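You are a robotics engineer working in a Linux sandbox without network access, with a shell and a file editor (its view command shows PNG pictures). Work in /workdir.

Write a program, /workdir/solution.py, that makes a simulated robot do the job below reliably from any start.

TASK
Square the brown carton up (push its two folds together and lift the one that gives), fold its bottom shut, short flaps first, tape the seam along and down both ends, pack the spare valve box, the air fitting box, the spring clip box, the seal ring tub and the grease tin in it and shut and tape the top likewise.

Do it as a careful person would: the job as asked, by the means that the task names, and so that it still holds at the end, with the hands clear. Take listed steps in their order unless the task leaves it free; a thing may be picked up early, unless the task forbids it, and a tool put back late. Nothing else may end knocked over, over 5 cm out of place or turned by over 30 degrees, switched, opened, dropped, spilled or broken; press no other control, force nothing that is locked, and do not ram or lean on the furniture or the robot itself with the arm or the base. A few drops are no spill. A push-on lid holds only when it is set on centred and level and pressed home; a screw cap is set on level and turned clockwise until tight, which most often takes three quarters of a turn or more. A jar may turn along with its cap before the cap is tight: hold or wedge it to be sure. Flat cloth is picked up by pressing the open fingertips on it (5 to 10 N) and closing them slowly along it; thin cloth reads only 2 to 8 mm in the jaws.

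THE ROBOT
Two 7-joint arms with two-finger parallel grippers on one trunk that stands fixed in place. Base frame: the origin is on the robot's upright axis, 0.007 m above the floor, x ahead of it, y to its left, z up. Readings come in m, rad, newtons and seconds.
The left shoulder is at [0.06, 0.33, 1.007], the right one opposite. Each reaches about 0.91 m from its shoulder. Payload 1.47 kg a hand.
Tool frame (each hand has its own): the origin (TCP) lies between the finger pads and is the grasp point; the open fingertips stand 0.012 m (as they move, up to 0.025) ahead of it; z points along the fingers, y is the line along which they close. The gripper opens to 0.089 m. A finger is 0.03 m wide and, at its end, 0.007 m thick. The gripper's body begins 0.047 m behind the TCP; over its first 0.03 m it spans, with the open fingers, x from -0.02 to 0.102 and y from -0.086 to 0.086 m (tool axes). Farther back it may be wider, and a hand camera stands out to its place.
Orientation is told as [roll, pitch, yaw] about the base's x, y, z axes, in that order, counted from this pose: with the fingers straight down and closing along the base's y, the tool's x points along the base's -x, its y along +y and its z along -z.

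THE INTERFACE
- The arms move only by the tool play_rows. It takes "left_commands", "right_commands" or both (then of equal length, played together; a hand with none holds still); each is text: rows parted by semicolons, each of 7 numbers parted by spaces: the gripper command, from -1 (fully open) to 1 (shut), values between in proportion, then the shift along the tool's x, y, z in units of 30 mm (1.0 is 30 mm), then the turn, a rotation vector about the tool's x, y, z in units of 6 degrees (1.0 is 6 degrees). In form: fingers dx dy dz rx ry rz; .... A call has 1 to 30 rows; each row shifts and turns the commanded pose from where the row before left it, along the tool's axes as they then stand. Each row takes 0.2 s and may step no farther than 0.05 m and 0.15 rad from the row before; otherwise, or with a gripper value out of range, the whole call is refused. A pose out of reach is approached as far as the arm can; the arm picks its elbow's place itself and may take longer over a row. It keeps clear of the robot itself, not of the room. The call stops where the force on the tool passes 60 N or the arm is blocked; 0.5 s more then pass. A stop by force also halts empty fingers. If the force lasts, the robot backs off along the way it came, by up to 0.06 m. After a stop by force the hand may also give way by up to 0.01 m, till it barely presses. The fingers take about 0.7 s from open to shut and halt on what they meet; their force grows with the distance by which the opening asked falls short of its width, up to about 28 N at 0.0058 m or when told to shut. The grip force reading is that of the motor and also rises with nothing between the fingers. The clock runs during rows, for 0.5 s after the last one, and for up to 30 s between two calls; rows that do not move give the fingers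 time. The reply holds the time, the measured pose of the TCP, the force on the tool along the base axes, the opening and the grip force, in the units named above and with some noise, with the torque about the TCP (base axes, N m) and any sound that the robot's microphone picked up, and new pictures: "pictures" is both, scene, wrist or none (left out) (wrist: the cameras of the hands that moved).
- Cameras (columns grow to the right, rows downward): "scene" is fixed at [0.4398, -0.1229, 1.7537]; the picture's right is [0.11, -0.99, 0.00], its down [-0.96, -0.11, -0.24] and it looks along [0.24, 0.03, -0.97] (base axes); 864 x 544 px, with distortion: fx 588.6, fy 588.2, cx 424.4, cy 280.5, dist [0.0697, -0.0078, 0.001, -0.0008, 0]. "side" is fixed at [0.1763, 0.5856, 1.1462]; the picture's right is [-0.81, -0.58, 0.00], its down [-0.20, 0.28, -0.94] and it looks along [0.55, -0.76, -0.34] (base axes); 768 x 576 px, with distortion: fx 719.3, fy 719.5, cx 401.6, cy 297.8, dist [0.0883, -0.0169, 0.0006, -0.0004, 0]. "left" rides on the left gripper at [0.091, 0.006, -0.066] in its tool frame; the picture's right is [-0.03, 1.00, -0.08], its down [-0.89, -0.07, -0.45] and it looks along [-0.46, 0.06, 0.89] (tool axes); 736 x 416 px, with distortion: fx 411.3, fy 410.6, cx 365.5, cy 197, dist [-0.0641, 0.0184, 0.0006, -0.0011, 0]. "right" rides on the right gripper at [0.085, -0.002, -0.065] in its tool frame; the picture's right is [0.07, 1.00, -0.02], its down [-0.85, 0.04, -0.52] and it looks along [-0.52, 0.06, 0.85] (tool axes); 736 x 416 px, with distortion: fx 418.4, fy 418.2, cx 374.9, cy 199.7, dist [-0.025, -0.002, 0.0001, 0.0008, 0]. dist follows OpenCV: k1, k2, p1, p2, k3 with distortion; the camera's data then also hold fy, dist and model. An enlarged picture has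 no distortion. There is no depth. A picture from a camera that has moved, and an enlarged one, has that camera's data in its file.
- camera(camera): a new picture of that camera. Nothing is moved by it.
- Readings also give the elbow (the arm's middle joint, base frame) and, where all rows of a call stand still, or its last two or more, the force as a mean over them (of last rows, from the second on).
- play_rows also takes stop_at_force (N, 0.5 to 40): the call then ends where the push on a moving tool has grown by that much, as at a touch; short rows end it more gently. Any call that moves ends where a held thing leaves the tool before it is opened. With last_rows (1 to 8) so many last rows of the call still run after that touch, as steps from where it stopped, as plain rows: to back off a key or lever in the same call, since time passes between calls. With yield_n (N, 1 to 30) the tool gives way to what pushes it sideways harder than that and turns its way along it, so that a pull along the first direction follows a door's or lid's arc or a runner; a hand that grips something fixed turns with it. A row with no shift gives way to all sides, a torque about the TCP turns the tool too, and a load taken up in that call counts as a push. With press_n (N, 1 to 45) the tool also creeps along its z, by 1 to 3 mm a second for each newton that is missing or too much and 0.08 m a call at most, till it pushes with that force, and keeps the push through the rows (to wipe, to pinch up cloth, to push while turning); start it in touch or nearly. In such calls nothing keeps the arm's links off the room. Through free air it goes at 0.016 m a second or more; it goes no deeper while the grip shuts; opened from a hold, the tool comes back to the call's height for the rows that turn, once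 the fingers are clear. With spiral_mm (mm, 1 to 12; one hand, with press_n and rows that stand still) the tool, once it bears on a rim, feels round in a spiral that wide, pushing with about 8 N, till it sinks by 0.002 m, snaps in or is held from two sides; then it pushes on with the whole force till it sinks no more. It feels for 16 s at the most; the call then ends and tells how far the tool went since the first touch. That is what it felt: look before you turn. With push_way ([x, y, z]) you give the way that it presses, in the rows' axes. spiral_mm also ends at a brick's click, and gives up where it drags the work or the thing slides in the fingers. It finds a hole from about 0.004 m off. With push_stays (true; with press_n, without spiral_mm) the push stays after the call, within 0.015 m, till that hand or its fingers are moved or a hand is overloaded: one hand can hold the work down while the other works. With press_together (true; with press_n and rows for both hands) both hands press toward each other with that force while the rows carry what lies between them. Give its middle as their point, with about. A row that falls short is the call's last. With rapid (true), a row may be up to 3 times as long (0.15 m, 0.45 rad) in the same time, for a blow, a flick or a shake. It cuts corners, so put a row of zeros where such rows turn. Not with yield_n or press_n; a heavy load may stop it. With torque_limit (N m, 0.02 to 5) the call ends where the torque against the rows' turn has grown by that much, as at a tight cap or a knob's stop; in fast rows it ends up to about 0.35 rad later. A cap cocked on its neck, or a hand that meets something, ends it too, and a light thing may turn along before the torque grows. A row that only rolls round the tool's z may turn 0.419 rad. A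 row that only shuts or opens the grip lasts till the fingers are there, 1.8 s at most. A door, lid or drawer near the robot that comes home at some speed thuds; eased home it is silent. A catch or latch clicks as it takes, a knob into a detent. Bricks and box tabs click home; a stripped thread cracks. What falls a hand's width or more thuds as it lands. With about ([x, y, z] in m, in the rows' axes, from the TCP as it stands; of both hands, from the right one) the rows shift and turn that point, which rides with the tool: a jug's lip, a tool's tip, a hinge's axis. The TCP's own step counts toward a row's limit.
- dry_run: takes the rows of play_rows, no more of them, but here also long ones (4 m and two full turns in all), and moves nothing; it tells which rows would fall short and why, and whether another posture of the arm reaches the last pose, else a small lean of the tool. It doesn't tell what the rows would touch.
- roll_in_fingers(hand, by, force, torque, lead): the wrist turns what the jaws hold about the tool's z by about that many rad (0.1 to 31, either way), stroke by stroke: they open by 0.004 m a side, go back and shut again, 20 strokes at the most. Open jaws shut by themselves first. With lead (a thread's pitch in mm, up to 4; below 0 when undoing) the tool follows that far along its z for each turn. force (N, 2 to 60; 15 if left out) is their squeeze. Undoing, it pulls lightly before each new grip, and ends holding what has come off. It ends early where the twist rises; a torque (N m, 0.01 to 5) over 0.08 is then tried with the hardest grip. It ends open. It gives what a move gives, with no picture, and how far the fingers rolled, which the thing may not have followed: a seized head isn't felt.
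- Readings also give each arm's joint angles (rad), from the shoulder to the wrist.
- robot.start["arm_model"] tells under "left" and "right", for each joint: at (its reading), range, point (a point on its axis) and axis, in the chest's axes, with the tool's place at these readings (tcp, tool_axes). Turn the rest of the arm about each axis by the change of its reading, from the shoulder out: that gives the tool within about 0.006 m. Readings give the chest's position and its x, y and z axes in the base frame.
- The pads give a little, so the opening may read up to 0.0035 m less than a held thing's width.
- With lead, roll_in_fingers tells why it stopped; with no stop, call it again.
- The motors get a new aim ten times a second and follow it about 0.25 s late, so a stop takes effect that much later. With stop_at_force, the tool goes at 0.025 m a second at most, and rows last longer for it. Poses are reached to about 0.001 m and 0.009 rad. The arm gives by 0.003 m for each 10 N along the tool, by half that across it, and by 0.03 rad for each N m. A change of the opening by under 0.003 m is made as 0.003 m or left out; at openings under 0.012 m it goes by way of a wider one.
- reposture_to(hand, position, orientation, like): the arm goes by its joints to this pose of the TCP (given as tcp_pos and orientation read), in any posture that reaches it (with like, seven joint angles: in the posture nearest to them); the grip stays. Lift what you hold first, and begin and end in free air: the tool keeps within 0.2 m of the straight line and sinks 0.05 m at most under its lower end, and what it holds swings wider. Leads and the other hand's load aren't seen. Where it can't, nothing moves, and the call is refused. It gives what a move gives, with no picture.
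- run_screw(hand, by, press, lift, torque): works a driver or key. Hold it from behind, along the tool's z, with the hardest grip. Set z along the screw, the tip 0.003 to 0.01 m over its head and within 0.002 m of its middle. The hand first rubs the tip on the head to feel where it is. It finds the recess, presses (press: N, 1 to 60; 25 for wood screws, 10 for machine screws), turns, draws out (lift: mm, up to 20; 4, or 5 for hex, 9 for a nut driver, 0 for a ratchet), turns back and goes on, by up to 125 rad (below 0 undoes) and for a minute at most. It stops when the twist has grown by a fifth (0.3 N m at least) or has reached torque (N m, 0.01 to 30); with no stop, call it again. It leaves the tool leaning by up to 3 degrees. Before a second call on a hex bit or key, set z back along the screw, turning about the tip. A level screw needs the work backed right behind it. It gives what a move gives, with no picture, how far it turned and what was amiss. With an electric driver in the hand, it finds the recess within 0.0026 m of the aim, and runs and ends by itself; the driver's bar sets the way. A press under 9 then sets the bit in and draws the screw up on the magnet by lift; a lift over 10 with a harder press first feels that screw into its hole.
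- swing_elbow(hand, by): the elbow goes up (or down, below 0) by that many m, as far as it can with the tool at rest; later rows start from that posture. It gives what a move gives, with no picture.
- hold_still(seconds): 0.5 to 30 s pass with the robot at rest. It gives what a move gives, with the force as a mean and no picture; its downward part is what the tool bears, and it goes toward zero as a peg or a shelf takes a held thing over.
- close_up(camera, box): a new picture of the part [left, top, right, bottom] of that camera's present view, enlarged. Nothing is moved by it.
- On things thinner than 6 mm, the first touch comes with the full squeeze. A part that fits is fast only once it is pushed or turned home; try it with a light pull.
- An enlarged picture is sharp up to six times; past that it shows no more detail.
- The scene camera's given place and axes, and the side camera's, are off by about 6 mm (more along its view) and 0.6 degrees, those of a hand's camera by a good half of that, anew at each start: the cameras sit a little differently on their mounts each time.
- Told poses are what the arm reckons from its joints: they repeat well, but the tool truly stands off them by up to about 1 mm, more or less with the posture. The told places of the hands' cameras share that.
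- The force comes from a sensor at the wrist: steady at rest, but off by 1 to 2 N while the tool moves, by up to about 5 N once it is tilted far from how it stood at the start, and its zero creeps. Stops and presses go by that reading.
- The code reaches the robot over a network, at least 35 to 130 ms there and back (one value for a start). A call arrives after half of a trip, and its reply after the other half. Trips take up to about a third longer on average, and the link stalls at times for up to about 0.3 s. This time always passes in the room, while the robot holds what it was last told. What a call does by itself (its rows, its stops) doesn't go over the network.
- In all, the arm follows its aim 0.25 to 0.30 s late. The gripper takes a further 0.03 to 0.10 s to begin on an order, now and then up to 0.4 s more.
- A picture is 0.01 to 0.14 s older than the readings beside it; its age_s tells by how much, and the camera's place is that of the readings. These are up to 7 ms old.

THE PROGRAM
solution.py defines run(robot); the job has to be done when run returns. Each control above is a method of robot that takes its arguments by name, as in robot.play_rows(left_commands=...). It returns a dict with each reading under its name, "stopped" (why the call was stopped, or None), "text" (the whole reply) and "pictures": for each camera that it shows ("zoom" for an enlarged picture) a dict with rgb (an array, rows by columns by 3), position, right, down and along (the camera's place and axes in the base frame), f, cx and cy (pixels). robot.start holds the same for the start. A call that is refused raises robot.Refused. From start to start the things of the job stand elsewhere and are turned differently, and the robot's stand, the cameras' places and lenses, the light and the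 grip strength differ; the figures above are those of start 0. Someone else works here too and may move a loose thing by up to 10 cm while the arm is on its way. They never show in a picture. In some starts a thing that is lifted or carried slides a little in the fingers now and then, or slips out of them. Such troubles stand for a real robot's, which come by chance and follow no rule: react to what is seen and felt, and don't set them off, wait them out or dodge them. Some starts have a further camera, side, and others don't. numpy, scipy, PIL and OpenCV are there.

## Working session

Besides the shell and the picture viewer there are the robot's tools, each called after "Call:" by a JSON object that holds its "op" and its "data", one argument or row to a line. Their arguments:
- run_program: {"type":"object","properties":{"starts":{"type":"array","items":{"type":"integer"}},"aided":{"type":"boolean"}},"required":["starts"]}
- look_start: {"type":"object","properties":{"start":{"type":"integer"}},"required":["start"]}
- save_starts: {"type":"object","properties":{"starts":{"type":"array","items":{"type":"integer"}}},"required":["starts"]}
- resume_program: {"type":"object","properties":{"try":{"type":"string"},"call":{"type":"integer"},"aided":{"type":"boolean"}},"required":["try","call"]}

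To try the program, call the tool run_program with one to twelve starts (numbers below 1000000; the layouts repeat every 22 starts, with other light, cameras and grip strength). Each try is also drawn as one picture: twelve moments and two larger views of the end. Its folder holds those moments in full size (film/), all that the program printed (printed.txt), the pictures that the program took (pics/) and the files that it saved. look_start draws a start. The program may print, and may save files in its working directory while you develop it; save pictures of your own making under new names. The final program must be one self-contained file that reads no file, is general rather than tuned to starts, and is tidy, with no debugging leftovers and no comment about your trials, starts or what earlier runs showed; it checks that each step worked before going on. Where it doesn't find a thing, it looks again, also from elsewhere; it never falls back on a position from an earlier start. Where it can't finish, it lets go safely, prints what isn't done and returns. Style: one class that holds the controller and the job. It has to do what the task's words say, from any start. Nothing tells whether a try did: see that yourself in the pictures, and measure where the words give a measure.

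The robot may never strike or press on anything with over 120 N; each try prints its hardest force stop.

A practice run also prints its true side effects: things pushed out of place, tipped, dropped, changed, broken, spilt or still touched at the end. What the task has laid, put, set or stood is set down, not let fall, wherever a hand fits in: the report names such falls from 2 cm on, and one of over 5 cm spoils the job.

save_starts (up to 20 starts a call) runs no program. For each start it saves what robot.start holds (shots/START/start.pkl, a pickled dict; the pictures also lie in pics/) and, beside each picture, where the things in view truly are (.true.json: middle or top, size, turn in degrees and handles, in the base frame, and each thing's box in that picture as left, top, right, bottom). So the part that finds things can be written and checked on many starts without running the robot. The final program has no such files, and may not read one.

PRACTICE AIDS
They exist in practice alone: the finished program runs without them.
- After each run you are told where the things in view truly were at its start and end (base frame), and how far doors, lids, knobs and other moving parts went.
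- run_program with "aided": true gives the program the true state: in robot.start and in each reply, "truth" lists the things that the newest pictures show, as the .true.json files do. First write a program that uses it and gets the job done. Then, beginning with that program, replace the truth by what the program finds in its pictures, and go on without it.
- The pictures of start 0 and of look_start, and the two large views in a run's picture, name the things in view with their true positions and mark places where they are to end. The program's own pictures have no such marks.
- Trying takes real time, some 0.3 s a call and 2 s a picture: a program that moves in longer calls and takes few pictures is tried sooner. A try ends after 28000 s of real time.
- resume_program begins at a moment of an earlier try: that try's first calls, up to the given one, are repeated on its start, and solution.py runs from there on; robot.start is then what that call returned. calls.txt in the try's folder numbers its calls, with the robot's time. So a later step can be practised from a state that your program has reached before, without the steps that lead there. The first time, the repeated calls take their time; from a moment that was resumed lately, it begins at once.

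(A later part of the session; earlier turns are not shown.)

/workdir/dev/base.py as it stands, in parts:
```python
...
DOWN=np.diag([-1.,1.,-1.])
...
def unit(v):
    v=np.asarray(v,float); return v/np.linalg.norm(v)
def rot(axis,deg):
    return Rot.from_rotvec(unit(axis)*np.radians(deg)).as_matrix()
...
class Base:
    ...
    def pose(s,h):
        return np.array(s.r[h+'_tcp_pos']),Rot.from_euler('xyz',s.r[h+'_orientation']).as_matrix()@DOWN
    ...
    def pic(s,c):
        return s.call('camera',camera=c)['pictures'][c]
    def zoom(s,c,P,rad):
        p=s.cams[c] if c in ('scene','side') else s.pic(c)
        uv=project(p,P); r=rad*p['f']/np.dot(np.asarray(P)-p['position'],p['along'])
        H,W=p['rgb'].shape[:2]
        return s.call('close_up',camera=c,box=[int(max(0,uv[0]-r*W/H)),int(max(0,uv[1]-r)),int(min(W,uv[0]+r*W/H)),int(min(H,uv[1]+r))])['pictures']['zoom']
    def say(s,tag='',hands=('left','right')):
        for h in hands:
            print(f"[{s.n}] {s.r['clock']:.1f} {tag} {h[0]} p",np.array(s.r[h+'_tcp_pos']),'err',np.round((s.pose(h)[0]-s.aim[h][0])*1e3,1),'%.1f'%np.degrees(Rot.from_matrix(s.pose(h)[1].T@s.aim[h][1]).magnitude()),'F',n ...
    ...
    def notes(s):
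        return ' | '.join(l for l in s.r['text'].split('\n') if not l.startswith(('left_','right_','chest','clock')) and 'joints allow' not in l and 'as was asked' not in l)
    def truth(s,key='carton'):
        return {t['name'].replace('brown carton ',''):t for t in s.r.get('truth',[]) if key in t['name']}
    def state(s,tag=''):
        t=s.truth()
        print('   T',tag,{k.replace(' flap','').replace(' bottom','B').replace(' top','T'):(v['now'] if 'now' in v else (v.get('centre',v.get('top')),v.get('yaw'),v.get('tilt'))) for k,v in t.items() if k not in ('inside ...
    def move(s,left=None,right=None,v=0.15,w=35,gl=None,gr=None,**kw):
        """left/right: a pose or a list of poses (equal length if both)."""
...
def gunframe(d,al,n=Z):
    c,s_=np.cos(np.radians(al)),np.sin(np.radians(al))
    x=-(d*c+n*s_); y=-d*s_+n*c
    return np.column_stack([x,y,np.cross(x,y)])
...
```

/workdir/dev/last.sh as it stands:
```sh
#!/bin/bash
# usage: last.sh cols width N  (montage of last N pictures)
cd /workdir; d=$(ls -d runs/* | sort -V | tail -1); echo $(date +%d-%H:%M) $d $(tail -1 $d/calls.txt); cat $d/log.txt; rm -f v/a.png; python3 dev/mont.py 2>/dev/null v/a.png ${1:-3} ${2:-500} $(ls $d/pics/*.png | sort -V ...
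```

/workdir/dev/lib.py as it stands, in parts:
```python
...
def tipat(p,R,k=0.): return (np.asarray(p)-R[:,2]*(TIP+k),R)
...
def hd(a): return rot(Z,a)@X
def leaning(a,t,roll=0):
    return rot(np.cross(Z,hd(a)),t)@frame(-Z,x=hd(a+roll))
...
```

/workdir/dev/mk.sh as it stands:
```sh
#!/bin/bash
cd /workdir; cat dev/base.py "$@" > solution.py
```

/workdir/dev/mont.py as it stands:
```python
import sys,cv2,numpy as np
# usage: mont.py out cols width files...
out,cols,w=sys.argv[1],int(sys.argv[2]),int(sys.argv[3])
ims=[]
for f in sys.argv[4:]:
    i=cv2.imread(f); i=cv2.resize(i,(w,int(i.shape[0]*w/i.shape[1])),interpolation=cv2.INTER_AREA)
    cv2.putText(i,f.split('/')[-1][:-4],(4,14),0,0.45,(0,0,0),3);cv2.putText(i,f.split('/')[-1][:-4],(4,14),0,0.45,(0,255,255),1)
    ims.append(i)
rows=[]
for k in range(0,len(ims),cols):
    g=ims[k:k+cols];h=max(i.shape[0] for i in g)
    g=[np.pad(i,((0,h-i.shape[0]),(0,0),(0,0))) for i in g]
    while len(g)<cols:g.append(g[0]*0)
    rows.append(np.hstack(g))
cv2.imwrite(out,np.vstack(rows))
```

View /workdir/v/a.png

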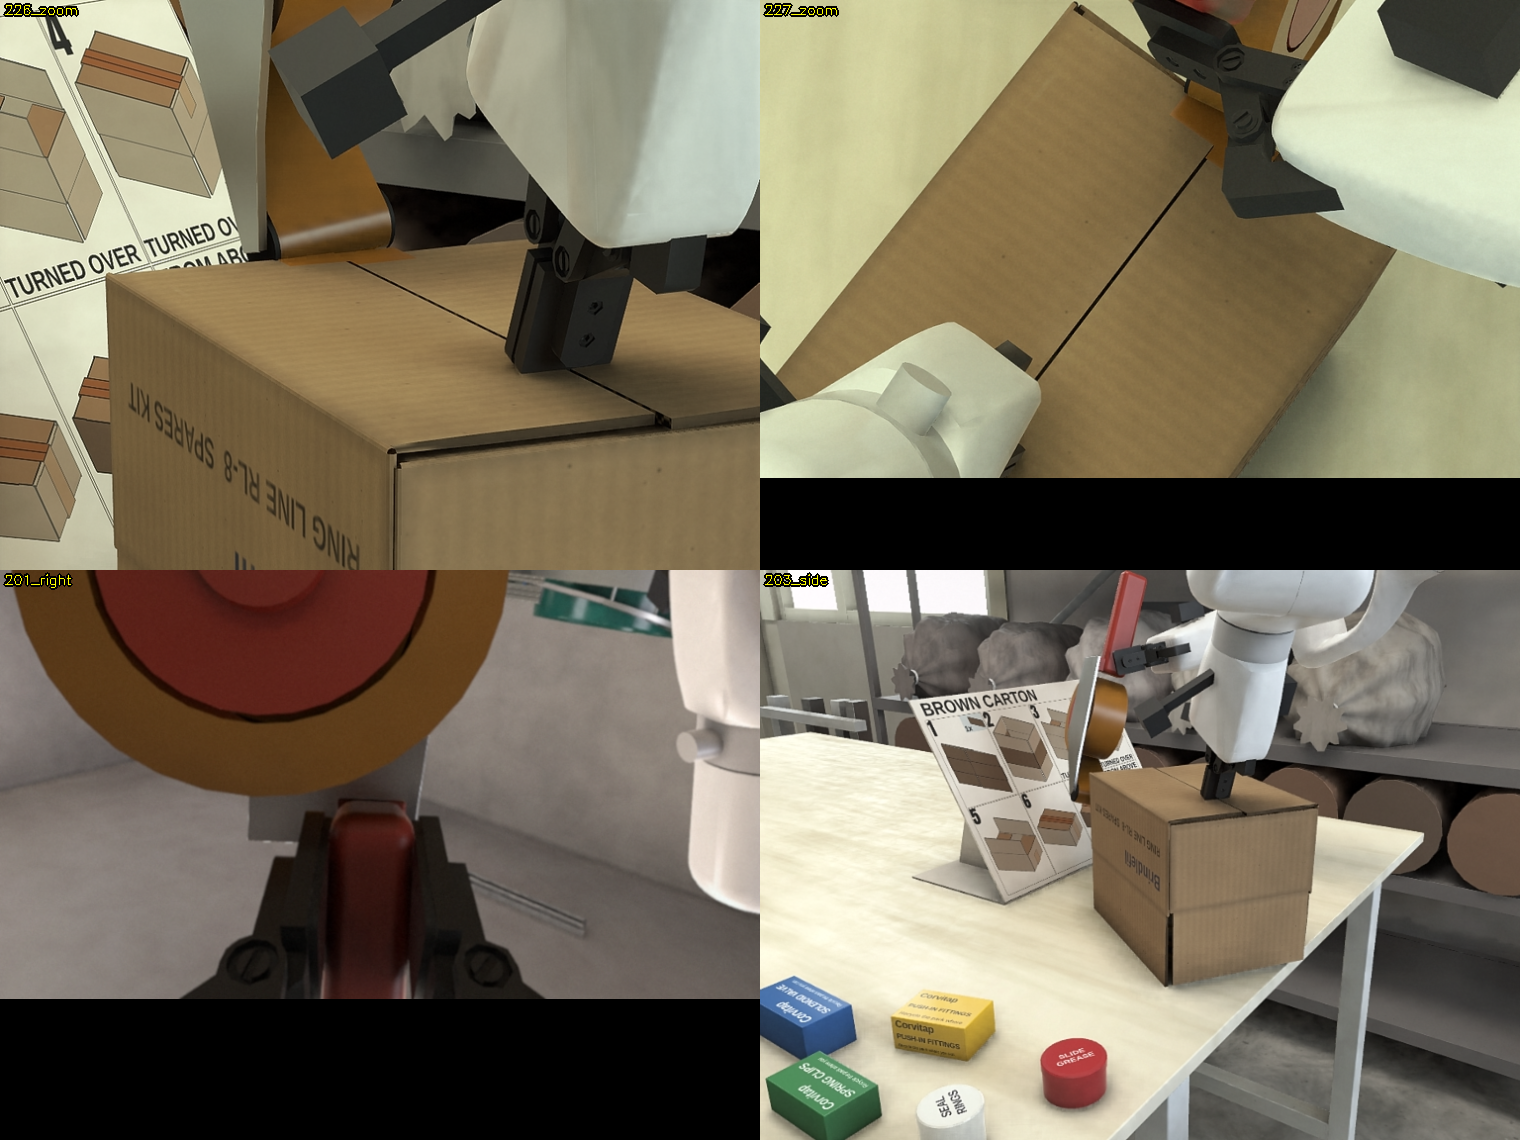

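```bash
cd /workdir && cat >> dev/lib.py <<'EOF'
def gun_true(s):
    t=s.truth('gun')
    if not t: return None
    t=list(t.values())[0]; C=np.array(t['centre']); H=np.array(t['handles'][0]); p,R=s.pose('right')
    u=unit(H-C); z=unit(np.cross(-u,R@RG.T[:,1])); a=np.arctan2(-17.5,-93.4)
    x=Rot.from_rotvec(-z*a).apply(u); G=np.column_stack([x,np.cross(z,x),z])
    return C-G@[-.1415,.0505,0],G,t
def taper2(s,c,d):
    B=np.array([d,np.cross(d,Z),Z]); st={}
    j=lambda v,k=1:' '.join('%.*f'%(k,x) for x in v)
    def cal():
        r,G,t=gun_true(s); p,R=s.pose('right'); st['p']=G.T@(p-r); st['R']=G.T@R
        print('in hand',j(st['p']*1e3),j(np.degrees(Rot.from_matrix(st['R']@(rot(Z,180)@DOWN).T).as_rotvec())))
    def go(a,z,al,v=.04,t=0,quiet=False):
        G=gunframe(d,al); s.move(right=(c+d*a+Z*z+B[1]*t+G@st['p'],G@st['R']),v=v,w=20)
        if quiet: return
        r,G,tr=gun_true(s)
        print(s.n,'%g %g %g'%(a*1e3,z*1e3,al),'| at',j(B@(r-c)*1e3,0),'al %.0f'%np.degrees(np.arctan2(-G[2,0],-G[:,0]@d)),'tilt',tr['tilt'],'| F',j(B@s.r['right_wrist_force']),'| M',j(B@s.r['right_moment'],2),'| o',j([s.r['right_opening']*1e3]),s.notes()[:100])
    return cal,go
EOF
cat > dev/e10.py <<'EOF'
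def main(s):
    c=np.array([.6235,-.1045,.942]); d=hd(150)
    s.pic('right')
    cal,go=taper2(s,c,d); cal()
    go(-.16,-.04,90); go(-.15,.03,80); go(-.105,.025,70); cal(); go(-.105,.02,70)
    for a,z in ((-.105,.014),(-.105,.01),(-.095,.01),(-.095,.006),(-.085,.006),(-.085,.002),(-.075,.002),(-.075,-.003),(-.065,-.003),(-.045,.002)): go(a,z,70)
    s.zoom('side',c-d*.07,.1)
    go(-.045,.04,70)
    s.zoom('side',c-d*.07,.1); s.zoom('scene',c-d*.07,.1)
EOF
dev/mk.sh dev/lib.py dev/e10.py
```

```text
(no output)
```

Call:
{"op": "resume_program", "data": {
  "try": "runs/023_start0",
  "call": 162,
  "aided": true
}}

```text
start 0: the program ran to its end; ended at 320 s after 21 calls; force stops 0; side effects: sp carton back bottom is still touched; sp carton front bottom is still touched; sp gun is still touched; picture: runs/026_start0/film.png
truly, at the start (base frame, m): brown carton middle [0.663, -0.14, 0.755], turned -93.0 degrees; spare valve box middle [0.867, 0.066, 0.772], turned 9.0 degrees; brown carton inside top [0.618, -0.138, 0.841], turned -93.0 degrees; air fitting box middle [0.684, 0.23, 0.77], turned -161.0 degrees; spring clip box middle [0.73, 0.094, 0.768], turned 33.0 degrees; seal ring tub middle [0.617, 0.053, 0.773], turned -44.0 degrees; grease tin middle [0.535, 0.214, 0.769], turned -116.0 degrees; brown carton back bottom flap middle [0.56, -0.305, 0.764], turned to 0.0 degrees (shut 90.0, open 0.0); brown carton front bottom flap middle [0.569, -0.135, 0.755], turned to 0.0 degrees (shut 90.0, open 0.0); brown carton right bottom flap middle [0.562, -0.34, 0.758], turned to -0.0 degrees (shut 90.0, open 0.0); brown carton left bottom flap middle [0.575, -0.1, 0.761], turned to 0.0 degrees (shut 90.0, open 0.0); brown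 carton back wall middle [0.654, -0.31, 0.764], turned to 178.0 degrees (shut 90.0, open 0.0); brown carton left wall middle [0.664, -0.105, 0.761], turned to 2.0 degrees (shut 90.0, open 0.0); brown carton back top flap middle [0.747, -0.315, 0.764], turned to 0.0 degrees (shut 90.0, open 0.0)
truly, at the end (base frame, m): brown carton middle [0.577, -0.177, 0.889], turned -30.0 degrees; spare valve box middle [0.8, 0.3, 0.772], turned 0.0 degrees; brown carton inside top [0.621, -0.103, 0.934], turned -30.0 degrees; air fitting box middle [0.684, 0.23, 0.77], turned -161.0 degrees; spring clip box middle [0.68, 0.35, 0.768], turned 0.0 degrees; seal ring tub middle [0.561, 0.32, 0.773], turned -24.0 degrees; grease tin middle [0.535, 0.214, 0.769], turned -116.0 degrees; brown carton left bottom flap middle [0.554, -0.065, 0.926], turned to 103.0 degrees (shut 90.0, open 0.0); red tape gun middle [0.661, -0.127, 1.133], turned -29.0 degrees; brown carton front bottom flap middle [0.599, -0.14, 0.939], turned to 90.6 degrees (shut 90.0, open 0.0); brown carton back bottom flap middle [0.649, -0.068, 0.94], turned to 90.5 degrees (shut 90.0, open 0.0); brown carton left wall middle [0.519, -0.043, 0.889], turned to 87.7 degrees (shut 90.0, open 0.0); brown carton back wall middle [0.67, -0.031, 0.889], turned to 92.3 degrees (shut 90.0, open 0.0); brown carton right bottom flap middle [0.693, -0.143, 0.928], turned to 101.2 degrees (shut 90.0, open 0.0); brown carton left top flap middle [0.519, -0.043, 0.799], turned to 0.0 degrees (shut 90.0, open 0.0); brown carton right wall middle [0.729, -0.166, 0.889], turned to 87.7 degrees (shut 90.0, open 0.0)
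truly, parts that move: brown carton back bottom flap turns from 90 (shut) to 0 (open) degrees: 0 at the start, 0 to 90.5 on the way, 90.5 at the end; brown carton front bottom flap turns from 90 (shut) to 0 (open) degrees: 0 at the start, 0 to 90.6 on the way, 90.6 at the end; brown carton right bottom flap turns from 90 (shut) to 0 (open) degrees: -0 at the start, -0 to 101.3 on the way, 101.2 at the end; brown carton left bottom flap turns from 90 (shut) to 0 (open) degrees: 0 at the start, 0 to 103 on the way, 103 at the end; brown carton back wall turns from 90 (shut) to 0 (open) degrees: 178 at the start, 92.3 to 178 on the way, 92.3 at the end; brown carton left wall turns from 90 (shut) to 0 (open) degrees: 2 at the start, 2 to 87.7 on the way, 87.7 at the end; brown carton back top flap turns from 90 (shut) to 0 (open) degrees: 0 at the start, 0 to 0 on the way, 0 at the end; brown carton left top flap turns from 90 (shut) to 0 (open) degrees: 0 at the start, 0 to 0 on the way, 0 at the end
```

```bash
cd /workdir && dev/last.sh 3 520 3
```

```text
04-13:15 runs/026_start0 183 319.8 s close_up
in hand -188.5 33.1 18.6 0.1 -28.1 0.4
4 -160 -40 90 | at -161 2 -40 al 90 tilt 90 | F -1.0 0.8 -7.5 | M -0.35 0.16 0.08 | o 22.0 
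5 -150 30 80 | at -150 -1 30 al 80 tilt 90 | F -1.5 0.8 -7.2 | M -0.34 0.22 0.15 | o 22.0 
6 -105 25 70 | at -106 -1 25 al 70 tilt 90 | F -1.0 0.5 -7.5 | M -0.40 0.19 0.09 | o 22.0 
in hand -189.5 32.7 18.6 0.1 -28.3 0.4
7 -105 20 70 | at -105 -1 21 al 70 tilt 90 | F -1.1 0.5 -7.1 | M -0.33 0.20 0.10 | o 22.0 
8 -105 14 70 | at -105 -0 15 al 70 tilt 90 | F -1.0 0.6 -7.3 | M -0.34 0.21 0.09 | o 22.0 
9 -105 10 70 | at -105 -0 11 al 70 tilt 90 | F -1.1 0.6 -7.2 | M -0.35 0.22 0.10 | o 22.0 
10 -95 10 70 | at -95 0 11 al 70 tilt 90 | F -1.3 0.7 -6.1 | M -0.40 0.20 0.13 | o 22.0 heard: rip
11 -95 6 70 | at -96 1 11 al 70 tilt 90 | F -0.7 0.4 -0.6 | M -0.39 0.07 0.10 | o 22.0 
12 -85 6 70 | at -90 -0 11 al 69 tilt 90 | F -2.4 0.6 0.2 | M -0.45 -0.24 0.15 | o 22.0 
13 -85 2 70 | at -89 -1 11 al 69 tilt 90 | F -1.4 0.1 4.5 | M -0.37 -0.19 0.14 | o 22.0 
14 -75 2 70 | at -81 -1 11 al 68 tilt 91 | F -2.6 1.1 3.8 | M -0.46 -0.52 0.10 | o 22.0 
15 -75 -3 70 | at -82 -0 11 al 68 tilt 91 | F -1.3 0.4 8.2 | M -0.38 -0.46 0.07 | o 22.0 
16 -65 -3 70 | at -77 -1 11 al 67 tilt 91 | F -2.9 0.5 7.4 | M -0.44 -0.78 0.08 | o 22.0 heard: rip
17 -45 2 70 | at -53 0 11 al 68 tilt 91 | F -2.5 0.7 3.5 | M -0.40 -0.47 0.10 | o 22.0 heard: rip
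19 -45 40 70 | at -46 0 41 al 69 tilt 90 | F -1.3 0.4 -7.5 | M -0.40 0.22 0.11 | o 22.0 
```

View /workdir/v/a.png

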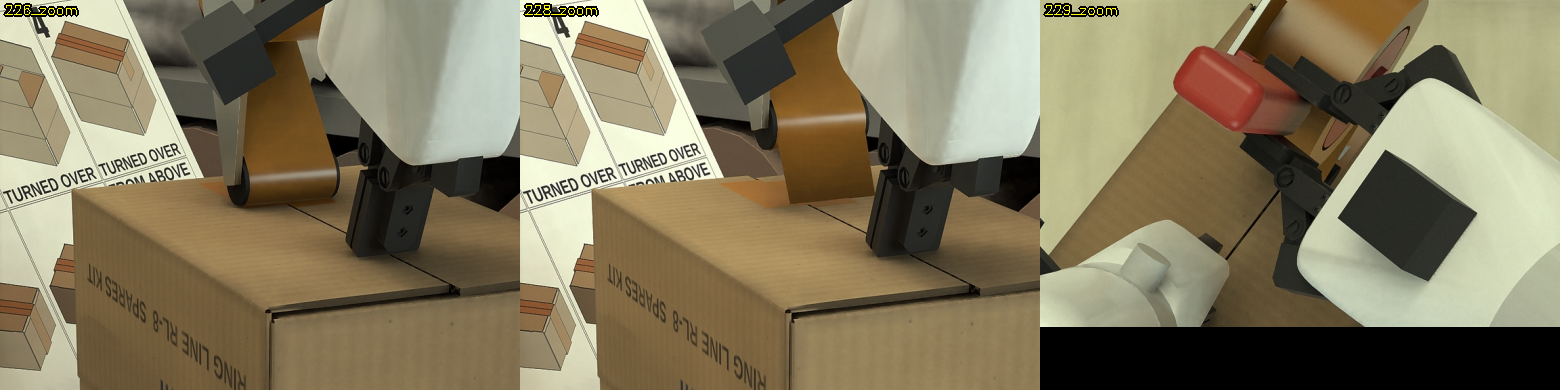

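View /workdir/runs/026_start0/pics/228_zoom.png

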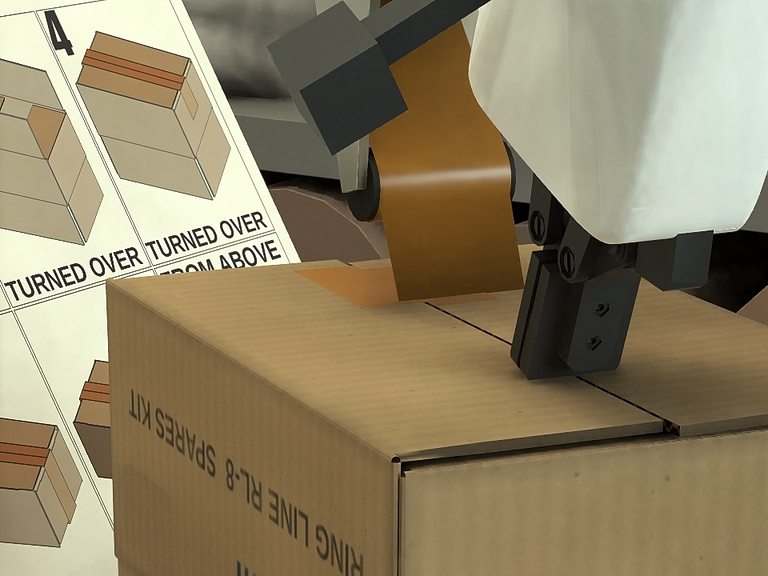

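```bash
cd /workdir
cat dev/e5.py; cat > dev/e10.py <<'EOF'
def main(s):
    c=np.array([.6235,-.1045,.942]); d=hd(150); o=hd(60)
    s.pic('right')
    cal,go=taper2(s,c,d); cal()
    go(-.16,-.06,88,quiet=True)
    for a,z,al in ((-.14,-.06,88),(-.135,-.06,88),(-.13,-.06,88),(-.13,-.045,88),(-.13,-.03,88),(-.13,-.015,88),(-.13,0,85),(-.127,.007,82),(-.12,.008,80),(-.09,.008,80),(-.04,.008,80)): go(a,z,al)
    p,R=s.aim['left']; s.say('',['left']); s.state()
    s.move(left=(p+Z*.06+d*.02,R)); s.pic('side'); s.state(); s.pic('right')
EOF
dev/mk.sh dev/lib.py dev/e10.py
```

```text
def main(s):
    zt=.753; c=np.array([.62,-.101,zt+.1875])
    p,R=s.aim['left']; q,Q=s.aim['right']
    RR=frame(-Z,x=-Y); g=lambda a,dz=0:(c+rot(Z,a)@[-.087,0,.07+dz],rot(Z,a)@RR)
    s.move(left=[(p+[0,.05,.06],R),(p+[0,.12,.06],R)],right=[(q+Z*.06,Q),g(1,.06),g(1)],gl=0)
    s.fingers(gr=0)
    s.move(right=[g(a) for a in range(10,61,10)])
    s.fingers(gr=.04); s.move(right=g(60,.06)); s.pic('scene'); s.state()
    d=hd(150); o=hd(60)
    RL=rot(o,-20)@frame(-Z,x=o); RR=leaning(-120,22); print(RL[:,2]@d)
    hr=c-o*.087-d*.02; hl=c+o*.087+d*.05
    p,R=edge(hr,-o,0,RR); s.move(right=[(p+Z*.03,R)],gr=0); s.move(right=(p,R),v=.04); s.f('edge'); s.state()
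    for ph in (5,15,30,45,60,75,90):
        s.move(right=edge(hr,-o,ph,RR),v=.05); s.f(str(ph)); s.state()
        assert np.linalg.norm(s.r['right_wrist_force'])<30
    s.pic('side')
    p,R=edge(hl,o,0,RL); s.move(left=[(p+Z*.04,R)]); s.move(left=(p,R),v=.04); s.f('edge','left')
    s.move(right=edge(hr-o*.025,-o,90,RR),v=.04); s.f('slid'); s.state()
    for ph in (5,15,30,45,60,75,90):
        s.move(left=edge(hl,o,ph,RL),v=.05); s.f(str(ph),'left'); s.state()
        assert np.linalg.norm(s.r['left_wrist_force'])<30
    s.move(left=edge(hl,o,90,RL,off=-.012),v=.04); s.f('press','left right')
    p,R=s.aim['right']; s.move(right=[(p+Z*.03,R),(p+[0,-.25,.08],R)]); s.f('free','left'); s.state(); s.say()
    s.pic('side'); s.zoom('scene',c,.17)
```

Call:
{"op": "resume_program", "data": {
  "try": "runs/023_start0",
  "call": 162,
  "aided": true
}}

```text
start 0: the program ran to its end; ended at 316 s after 18 calls; force stops 0; side effects: sp gun is still touched; picture: runs/027_start0/film.png
truly, at the start (base frame, m): brown carton middle [0.663, -0.14, 0.755], turned -93.0 degrees; spare valve box middle [0.867, 0.066, 0.772], turned 9.0 degrees; brown carton inside top [0.618, -0.138, 0.841], turned -93.0 degrees; air fitting box middle [0.684, 0.23, 0.77], turned -161.0 degrees; spring clip box middle [0.73, 0.094, 0.768], turned 33.0 degrees; seal ring tub middle [0.617, 0.053, 0.773], turned -44.0 degrees; grease tin middle [0.535, 0.214, 0.769], turned -116.0 degrees; brown carton back bottom flap middle [0.56, -0.305, 0.764], turned to 0.0 degrees (shut 90.0, open 0.0); brown carton front bottom flap middle [0.569, -0.135, 0.755], turned to 0.0 degrees (shut 90.0, open 0.0); brown carton right bottom flap middle [0.562, -0.34, 0.758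], turned to -0.0 degrees (shut 90.0, open 0.0); brown carton left bottom flap middle [0.575, -0.1, 0.761], turned to 0.0 degrees (shut 90.0, open 0.0); brown carton back wall middle [0.654, -0.31, 0.764], turned to 178.0 degrees (shut 90.0, open 0.0); brown carton left wall middle [0.664, -0.105, 0.761], turned to 2.0 degrees (shut 90.0, open 0.0); brown carton back top flap middle [0.747, -0.315, 0.764], turned to 0.0 degrees (shut 90.0, open 0.0)
truly, at the end (base frame, m): brown carton middle [0.577, -0.177, 0.889], turned -30.0 degrees; spare valve box middle [0.8, 0.3, 0.772], turned 0.0 degrees; brown carton inside top [0.621, -0.102, 0.934], turned -30.0 degrees; air fitting box middle [0.684, 0.23, 0.77], turned -161.0 degrees; spring clip box middle [0.68, 0.35, 0.768], turned 0.0 degrees; seal ring tub middle [0.561, 0.32, 0.773], turned -24.0 degrees; grease tin middle [0.535, 0.214, 0.769], turned -116.0 degrees; red tape gun middle [0.681, -0.137, 1.102], turned -27.0 degrees; brown carton left bottom flap middle [0.554, -0.065, 0.926], turned to 103.0 degrees (shut 90.0, open 0.0); brown carton front bottom flap middle [0.599, -0.14, 0.939], turned to 90.6 degrees (shut 90.0, open 0.0); brown carton back bottom flap middle [0.649, -0.068, 0.94], turned to 90.5 degrees (shut 90.0, open 0.0); brown carton left wall middle [0.519, -0.042, 0.889], turned to 87.7 degrees (shut 90.0, open 0.0); brown carton back wall middle [0.671, -0.031, 0.889], turned to 92.3 degrees (shut 90.0, open 0.0); brown carton right bottom flap middle [0.693, -0.143, 0.928], turned to 101.2 degrees (shut 90.0, open 0.0); brown carton left top flap middle [0.519, -0.042, 0.799], turned to 0.0 degrees (shut 90.0, open 0.0); brown carton right wall middle [0.729, -0.166, 0.889],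 turned to 87.7 degrees (shut 90.0, open 0.0)
truly, parts that move: brown carton back bottom flap turns from 90 (shut) to 0 (open) degrees: 0 at the start, 0 to 90.5 on the way, 90.5 at the end; brown carton front bottom flap turns from 90 (shut) to 0 (open) degrees: 0 at the start, 0 to 90.6 on the way, 90.6 at the end; brown carton right bottom flap turns from 90 (shut) to 0 (open) degrees: -0 at the start, -0 to 101.3 on the way, 101.2 at the end; brown carton left bottom flap turns from 90 (shut) to 0 (open) degrees: 0 at the start, 0 to 103 on the way, 103 at the end; brown carton back wall turns from 90 (shut) to 0 (open) degrees: 178 at the start, 92.3 to 178 on the way, 92.3 at the end; brown carton left wall turns from 90 (shut) to 0 (open) degrees: 2 at the start, 2 to 87.7 on the way, 87.7 at the end; brown carton back top flap turns from 90 (shut) to 0 (open) degrees: 0 at the start, 0 to 0 on the way, 0 at the end; brown carton left top flap turns from 90 (shut) to 0 (open) degrees: 0 at the start, 0 to 0 on the way, 0 at the end
```

```bash
cd /workdir && dev/last.sh 2 700 2
```

```text
04-13:16 runs/027_start0 180 316.1 s camera
in hand -188.5 33.1 18.6 0.1 -28.1 0.4
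5 -140 -60 88 | at -139 1 -60 al 88 tilt 90 | F -1.2 0.5 -7.2 | M -0.37 0.20 0.13 | o 22.0 
6 -135 -60 88 | at -135 1 -60 al 88 tilt 90 | F -1.1 0.6 -7.2 | M -0.33 0.18 0.11 | o 22.0 
7 -130 -60 88 | at -136 -0 -60 al 87 tilt 90 | F -4.1 0.7 -7.2 | M -0.35 -0.27 0.07 | o 22.0 
8 -130 -45 88 | at -137 -2 -45 al 86 tilt 90 | F -3.6 0.2 -7.7 | M -0.34 -0.31 0.02 | o 22.0 
9 -130 -30 88 | at -135 0 -30 al 87 tilt 90 | F -3.9 0.9 -7.5 | M -0.25 -0.29 0.07 | o 22.0 
10 -130 -15 88 | at -135 0 -15 al 87 tilt 90 | F -3.6 0.4 -7.1 | M -0.33 -0.24 0.06 | o 22.0 
11 -130 0 85 | at -134 1 1 al 84 tilt 91 | F -3.0 0.4 -6.1 | M -0.44 -0.07 0.08 | o 22.0 
12 -127 7 82 | at -128 1 7 al 82 tilt 90 | F -1.9 0.7 -6.7 | M -0.43 0.04 0.06 | o 22.0 
13 -120 8 80 | at -123 0 11 al 79 tilt 91 | F -2.7 0.6 -3.7 | M -0.44 -0.09 0.06 | o 22.0 
14 -90 8 80 | at -90 2 11 al 80 tilt 90 | F -1.9 0.7 -0.1 | M -0.37 0.00 0.09 | o 22.0 heard: rip, rip
15 -40 8 80 | at -43 -0 12 al 79 tilt 91 | F -2.3 0.8 1.0 | M -0.38 -0.01 0.13 | o 22.0 heard: rip
[15] 314.6  l p [ 0.5709 -0.0722  0.9645] err [0.1 0.  0. ] 0.0 F [-2.4  1.1 12.5] M [0.09 0.05 0.06] o 0.0  [0.4, 0.4, 0.3, 1.7, -0.3, 0.7, 1.9]
   T  {'brown carton': ([0.577, -0.178, 0.889], -30.0, 90), 'leftB': 103.0, 'frontB': 90.6, 'backB': 90.5, 'left wall': 87.7, 'rightB': 101.2}
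   T  {'brown carton': ([0.577, -0.177, 0.889], -30.0, 90), 'leftB': 103.0, 'frontB': 90.6, 'backB': 90.5, 'left wall': 87.7, 'rightB': 101.2}
```

View /workdir/v/a.png

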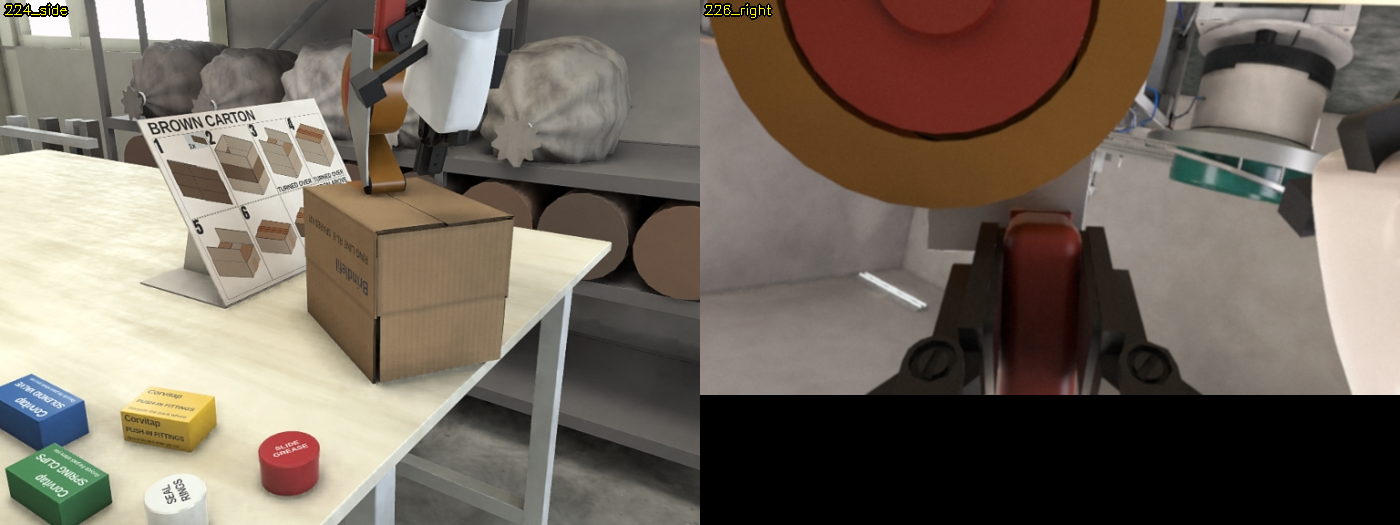

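```bash
cd /workdir && cat > dev/e10.py <<'EOF'
def main(s):
    c=np.array([.6235,-.1045,.942]); d=hd(150); o=hd(60)
    s.pic('right')
    cal,go=taper2(s,c,d); cal()
    p,R=s.aim['left']; RL=leaning(90,35)
    s.move(left=[(p+o*.15,R),tipat(c+o*.15+Z*.05,RL)])
    go(0,.009,70); go(.06,.009,55); go(.115,.009,45)
    s.zoom('side',c,.12); s.zoom('scene',c,.15)
    s.move(left=[tipat(c+o*.06-d*.02+Z*.02,RL)]); s.move(left=[tipat(c+o*.06-d*.02-Z*.01,RL)],v=.04); s.say()
    for a,z in ((.125,.008),(.131,.003),(.132,-.01),(.13,-.02),(.13,-.04),(.13,-.06)): go(a,z,42)
    s.zoom('side',c+d*.12,.1); s.pic('side')
EOF
dev/mk.sh dev/lib.py dev/e10.py
```

```text
(no output)
```

Call:
{"op": "resume_program", "data": {
  "try": "runs/027_start0",
  "call": 180,
  "aided": true
}}

```text
start 0: the program ran to its end; ended at 338 s after 19 calls; force stops 0; side effects: sp carton back bottom is still touched; sp gun is still touched; picture: runs/028_start0/film.png
truly, at the start (base frame, m): brown carton middle [0.663, -0.14, 0.755], turned -93.0 degrees; spare valve box middle [0.867, 0.066, 0.772], turned 9.0 degrees; brown carton inside top [0.618, -0.138, 0.841], turned -93.0 degrees; air fitting box middle [0.684, 0.23, 0.77], turned -161.0 degrees; spring clip box middle [0.73, 0.094, 0.768], turned 33.0 degrees; seal ring tub middle [0.617, 0.053, 0.773], turned -44.0 degrees; grease tin middle [0.535, 0.214, 0.769], turned -116.0 degrees; brown carton back bottom flap middle [0.56, -0.305, 0.764], turned to 0.0 degrees (shut 90.0, open 0.0); brown carton front bottom flap middle [0.569, -0.135, 0.755], turned to 0.0 degrees (shut 90.0, open 0.0); brown carton right bottom flap middle [0.562, -0.34, 0.758], turned to -0.0 degrees (shut 90.0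, open 0.0); brown carton left bottom flap middle [0.575, -0.1, 0.761], turned to 0.0 degrees (shut 90.0, open 0.0); brown carton back wall middle [0.654, -0.31, 0.764], turned to 178.0 degrees (shut 90.0, open 0.0); brown carton left wall middle [0.664, -0.105, 0.761], turned to 2.0 degrees (shut 90.0, open 0.0); brown carton back top flap middle [0.747, -0.315, 0.764], turned to 0.0 degrees (shut 90.0, open 0.0)
truly, at the end (base frame, m): brown carton middle [0.58, -0.179, 0.889], turned -30.0 degrees; spare valve box middle [0.8, 0.3, 0.772], turned 0.0 degrees; brown carton inside top [0.624, -0.104, 0.934], turned -30.0 degrees; air fitting box middle [0.684, 0.23, 0.77], turned -161.0 degrees; spring clip box middle [0.68, 0.35, 0.768], turned 0.0 degrees; seal ring tub middle [0.561, 0.32, 0.773], turned -24.0 degrees; grease tin middle [0.535, 0.214, 0.769], turned -116.0 degrees; brown carton back bottom flap middle [0.651, -0.069, 0.94], turned to 90.5 degrees (shut 90.0, open 0.0); red tape gun middle [0.449, -0.004, 1.011], turned -30.0 degrees; brown carton back wall middle [0.673, -0.032, 0.889], turned to 92.3 degrees (shut 90.0, open 0.0); brown carton right bottom flap middle [0.696, -0.144, 0.928], turned to 101.2 degrees (shut 90.0, open 0.0); brown carton front bottom flap middle [0.602, -0.142, 0.94], turned to 90.6 degrees (shut 90.0, open 0.0); brown carton left bottom flap middle [0.557, -0.067, 0.926], turned to 103.0 degrees (shut 90.0, open 0.0); brown carton right wall middle [0.732, -0.166, 0.889], turned to 87.7 degrees (shut 90.0, open 0.0); brown carton left wall middle [0.521, -0.045, 0.889], turned to 87.7 degrees (shut 90.0, open 0.0); brown carton back top flap middle [0.673, -0.032, 0.795], turned to 0.1 degrees (shut 90.0, open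 0.0)
truly, parts that move: brown carton back bottom flap turns from 90 (shut) to 0 (open) degrees: 0 at the start, 0 to 90.5 on the way, 90.5 at the end; brown carton front bottom flap turns from 90 (shut) to 0 (open) degrees: 0 at the start, 0 to 90.6 on the way, 90.6 at the end; brown carton right bottom flap turns from 90 (shut) to 0 (open) degrees: -0 at the start, -0 to 101.3 on the way, 101.2 at the end; brown carton left bottom flap turns from 90 (shut) to 0 (open) degrees: 0 at the start, 0 to 103 on the way, 103 at the end; brown carton back wall turns from 90 (shut) to 0 (open) degrees: 178 at the start, 92.3 to 178 on the way, 92.3 at the end; brown carton left wall turns from 90 (shut) to 0 (open) degrees: 2 at the start, 2 to 87.7 on the way, 87.7 at the end; brown carton back top flap turns from 90 (shut) to 0 (open) degrees: 0 at the start, 0 to 0.1 on the way, 0.1 at the end; brown carton left top flap turns from 90 (shut) to 0 (open) degrees: 0 at the start, 0 to 0 on the way, 0 at the end
```

```bash
cd /workdir && dev/last.sh 2 700 4
```

```text
04-13:18 runs/028_start0 199 338.2 s camera
in hand -188.7 33.1 18.7 -0.1 -29.0 -0.3
5 0 9 70 | at -2 -1 11 al 69 tilt 90 | F -2.5 0.4 2.0 | M -0.53 -0.32 0.09 | o 22.0 heard: rip, rip
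6 60 9 55 | at 59 -2 10 al 55 tilt 90 | F -1.7 0.9 0.2 | M -0.63 -0.56 0.08 | o 22.0 heard: rip, rip
7 115 9 45 | at 113 -2 11 al 45 tilt 90 | F -2.0 0.7 0.0 | M -0.56 -0.75 0.08 | o 22.0 heard: rip, rip
[11] 331.3  l p [ 0.6706 -0.049   0.9695] err [-0.2 -0.2 17.8] 0.7 F [-6.7  3.7 19.7] M [ 0.2   0.25 -0.06] o 0.0  [0.2, 0.7, 0.4, 1.2, 0.4, 1.0, 1.8]
[11] 331.3  r p [ 0.4181 -0.0083  1.1084] err [-1.2 -0.1  0.5] 0.6 F [ 1.7 -0.5  0. ] M [ 0.1  -0.81  0.08] o 0.022  [0.2, -0.5, 0.6, 2.4, 2.4, 0.0, 0.2]
12 125 8 42 | at 130 -3 2 al 43 tilt 90 | F 1.4 1.0 -4.7 | M -0.40 0.32 0.10 | o 22.0 
13 131 3 42 | at 133 -2 -2 al 43 tilt 90 | F -2.0 1.3 -7.1 | M -0.36 0.22 0.13 | o 22.0 
14 132 -10 42 | at 133 -1 -14 al 43 tilt 90 | F -1.3 0.7 -7.2 | M -0.35 0.21 0.09 | o 22.0 
15 130 -20 42 | at 133 -2 -24 al 43 tilt 90 | F -0.1 0.8 -7.6 | M -0.42 0.39 0.12 | o 22.0 
16 130 -40 42 | at 133 -2 -44 al 43 tilt 90 | F 0.0 0.7 -8.1 | M -0.48 0.37 0.09 | o 22.0 
17 130 -60 42 | at 133 -1 -66 al 43 tilt 90 | F 0.6 0.9 -7.6 | M -0.37 0.52 0.08 | o 22.0 
```

View /workdir/v/a.png

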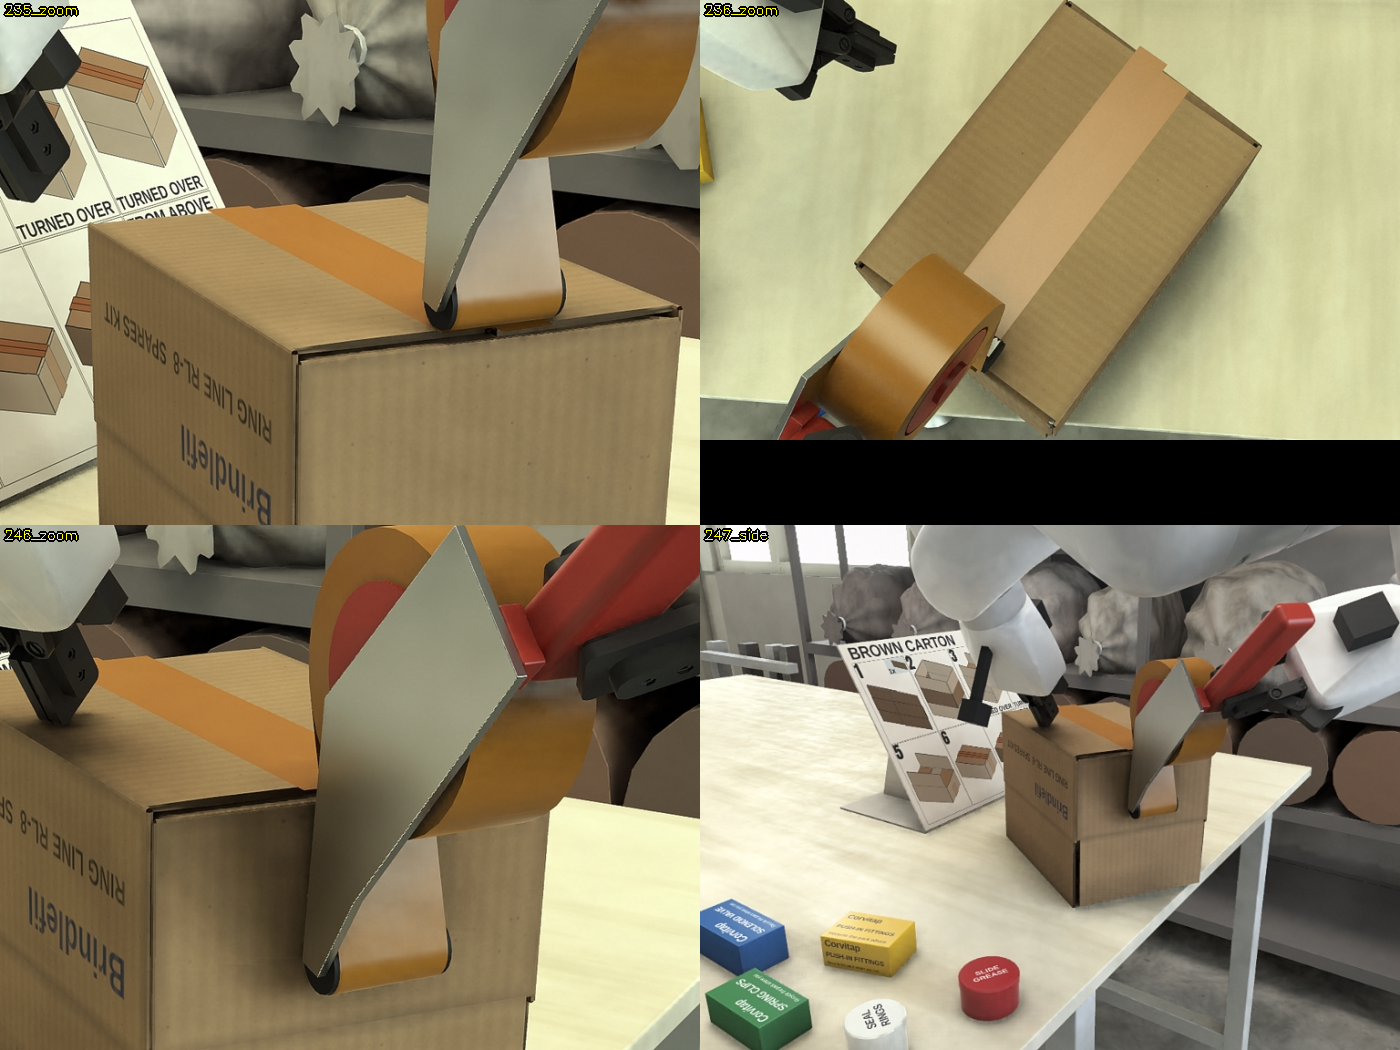

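```bash
cd /workdir && cat > dev/e10.py <<'EOF'
def main(s):
    c=np.array([.6235,-.1045,.942]); d=hd(150); o=hd(60)
    s.pic('right')
    cal,go=taper2(s,c,d); cal()
    go(.15,-.066,43); go(.17,-.066,43,t=-.06)
    s.zoom('side',c+d*.12-Z*.03,.08)
    go(.14,-.066,43);go(.131,-.066,43)
    for al in (48,53,58): go(.131,-.066,al)
    go(.17,-.066,50,t=-.06)
    s.zoom('side',c+d*.12-Z*.03,.08)
EOF
dev/mk.sh dev/lib.py dev/e10.py
```

```text
(no output)
```

Call:
{"op": "resume_program", "data": {
  "try": "runs/028_start0",
  "call": 199,
  "aided": true
}}

```text
start 0: the program ran to its end; ended at 352 s after 12 calls; force stops 0; side effects: sp carton back bottom is still touched; sp gun is still touched; picture: runs/029_start0/film.png
truly, at the start (base frame, m): brown carton middle [0.663, -0.14, 0.755], turned -93.0 degrees; spare valve box middle [0.867, 0.066, 0.772], turned 9.0 degrees; brown carton inside top [0.618, -0.138, 0.841], turned -93.0 degrees; air fitting box middle [0.684, 0.23, 0.77], turned -161.0 degrees; spring clip box middle [0.73, 0.094, 0.768], turned 33.0 degrees; seal ring tub middle [0.617, 0.053, 0.773], turned -44.0 degrees; grease tin middle [0.535, 0.214, 0.769], turned -116.0 degrees; brown carton back bottom flap middle [0.56, -0.305, 0.764], turned to 0.0 degrees (shut 90.0, open 0.0); brown carton front bottom flap middle [0.569, -0.135, 0.755], turned to 0.0 degrees (shut 90.0, open 0.0); brown carton right bottom flap middle [0.562, -0.34, 0.758], turned to -0.0 degrees (shut 90.0, open 0.0); brown carton left bottom flap middle [0.575, -0.1, 0.761], turned to 0.0 degrees (shut 90.0, open 0.0); brown carton back wall middle [0.654, -0.31, 0.764], turned to 178.0 degrees (shut 90.0, open 0.0); brown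 carton left wall middle [0.664, -0.105, 0.761], turned to 2.0 degrees (shut 90.0, open 0.0); brown carton back top flap middle [0.747, -0.315, 0.764], turned to 0.0 degrees (shut 90.0, open 0.0)
truly, at the end (base frame, m): brown carton middle [0.586, -0.182, 0.889], turned -28.0 degrees; spare valve box middle [0.8, 0.3, 0.772], turned 0.0 degrees; brown carton inside top [0.627, -0.106, 0.934], turned -28.0 degrees; air fitting box middle [0.684, 0.23, 0.77], turned -161.0 degrees; spring clip box middle [0.68, 0.35, 0.768], turned 0.0 degrees; seal ring tub middle [0.561, 0.32, 0.773], turned -24.0 degrees; grease tin middle [0.535, 0.214, 0.769], turned -116.0 degrees; brown carton back bottom flap middle [0.654, -0.07, 0.94], turned to 90.5 degrees (shut 90.0, open 0.0); red tape gun middle [0.401, -0.045, 1.018], turned -30.0 degrees; brown carton back wall middle [0.674, -0.032, 0.889], turned to 92.3 degrees (shut 90.0, open 0.0); brown carton right bottom flap middle [0.701, -0.144, 0.928], turned to 101.2 degrees (shut 90.0, open 0.0); brown carton front bottom flap middle [0.607, -0.144, 0.94], turned to 90.5 degrees (shut 90.0, open 0.0); brown carton left bottom flap middle [0.559, -0.071, 0.926], turned to 102.9 degrees (shut 90.0, open 0.0); brown carton right wall middle [0.737, -0.165, 0.889], turned to 87.7 degrees (shut 90.0, open 0.0); brown carton left wall middle [0.523, -0.049, 0.889], turned to 87.7 degrees (shut 90.0, open 0.0); brown carton back top flap middle [0.674, -0.033, 0.795], turned to 1.4 degrees (shut 90.0, open 0.0)
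truly, parts that move: brown carton back bottom flap turns from 90 (shut) to 0 (open) degrees: 0 at the start, 0 to 90.5 on the way, 90.5 at the end; brown carton front bottom flap turns from 90 (shut) to 0 (open) degrees: 0 at the start, 0 to 90.6 on the way, 90.5 at the end; brown carton right bottom flap turns from 90 (shut) to 0 (open) degrees: -0 at the start, -0 to 101.2 on the way, 101.2 at the end; brown carton left bottom flap turns from 90 (shut) to 0 (open) degrees: 0 at the start, 0 to 103 on the way, 102.9 at the end; brown carton back wall turns from 90 (shut) to 0 (open) degrees: 178 at the start, 92.3 to 178 on the way, 92.3 at the end; brown carton left wall turns from 90 (shut) to 0 (open) degrees: 2 at the start, 2 to 87.7 on the way, 87.7 at the end; brown carton back top flap turns from 90 (shut) to 0 (open) degrees: 0 at the start, 0 to 1.4 on the way, 1.4 at the end; brown carton left top flap turns from 90 (shut) to 0 (open) degrees: 0 at the start, 0 to 0 on the way, 0 at the end
```

```bash
cd /workdir && dev/last.sh 2 700 2
```

```text
04-13:19 runs/029_start0 211 352.2 s close_up
in hand -189.0 32.7 18.9 0.0 -28.4 0.2
3 150 -66 43 | at 151 -0 -65 al 43 tilt 90 | F -1.0 0.8 -7.6 | M -0.41 0.18 0.04 | o 22.0 
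4 170 -66 43 | at 170 -60 -65 al 43 tilt 90 | F -1.3 0.5 -7.3 | M -0.38 0.22 0.10 | o 22.0 
6 140 -66 43 | at 140 0 -65 al 43 tilt 90 | F -1.1 0.6 -7.5 | M -0.41 0.20 0.07 | o 22.0 
7 131 -66 43 | at 134 2 -66 al 44 tilt 90 | F 1.1 0.4 -7.4 | M -0.38 0.48 0.07 | o 22.0 
8 131 -66 48 | at 135 1 -67 al 49 tilt 90 | F 2.1 0.1 -7.5 | M -0.39 0.61 0.03 | o 22.0 heard: snap
9 131 -66 53 | at 136 3 -63 al 53 tilt 90 | F 6.4 0.1 -3.8 | M -0.29 0.69 -0.03 | o 22.0 
10 131 -66 58 | at 139 4 -63 al 59 tilt 91 | F 8.1 -0.1 -2.4 | M -0.33 0.88 0.03 | o 22.0 
11 170 -66 50 | at 170 -59 -65 al 50 tilt 90 | F -1.2 0.6 -7.2 | M -0.38 0.23 0.09 | o 22.0 
```

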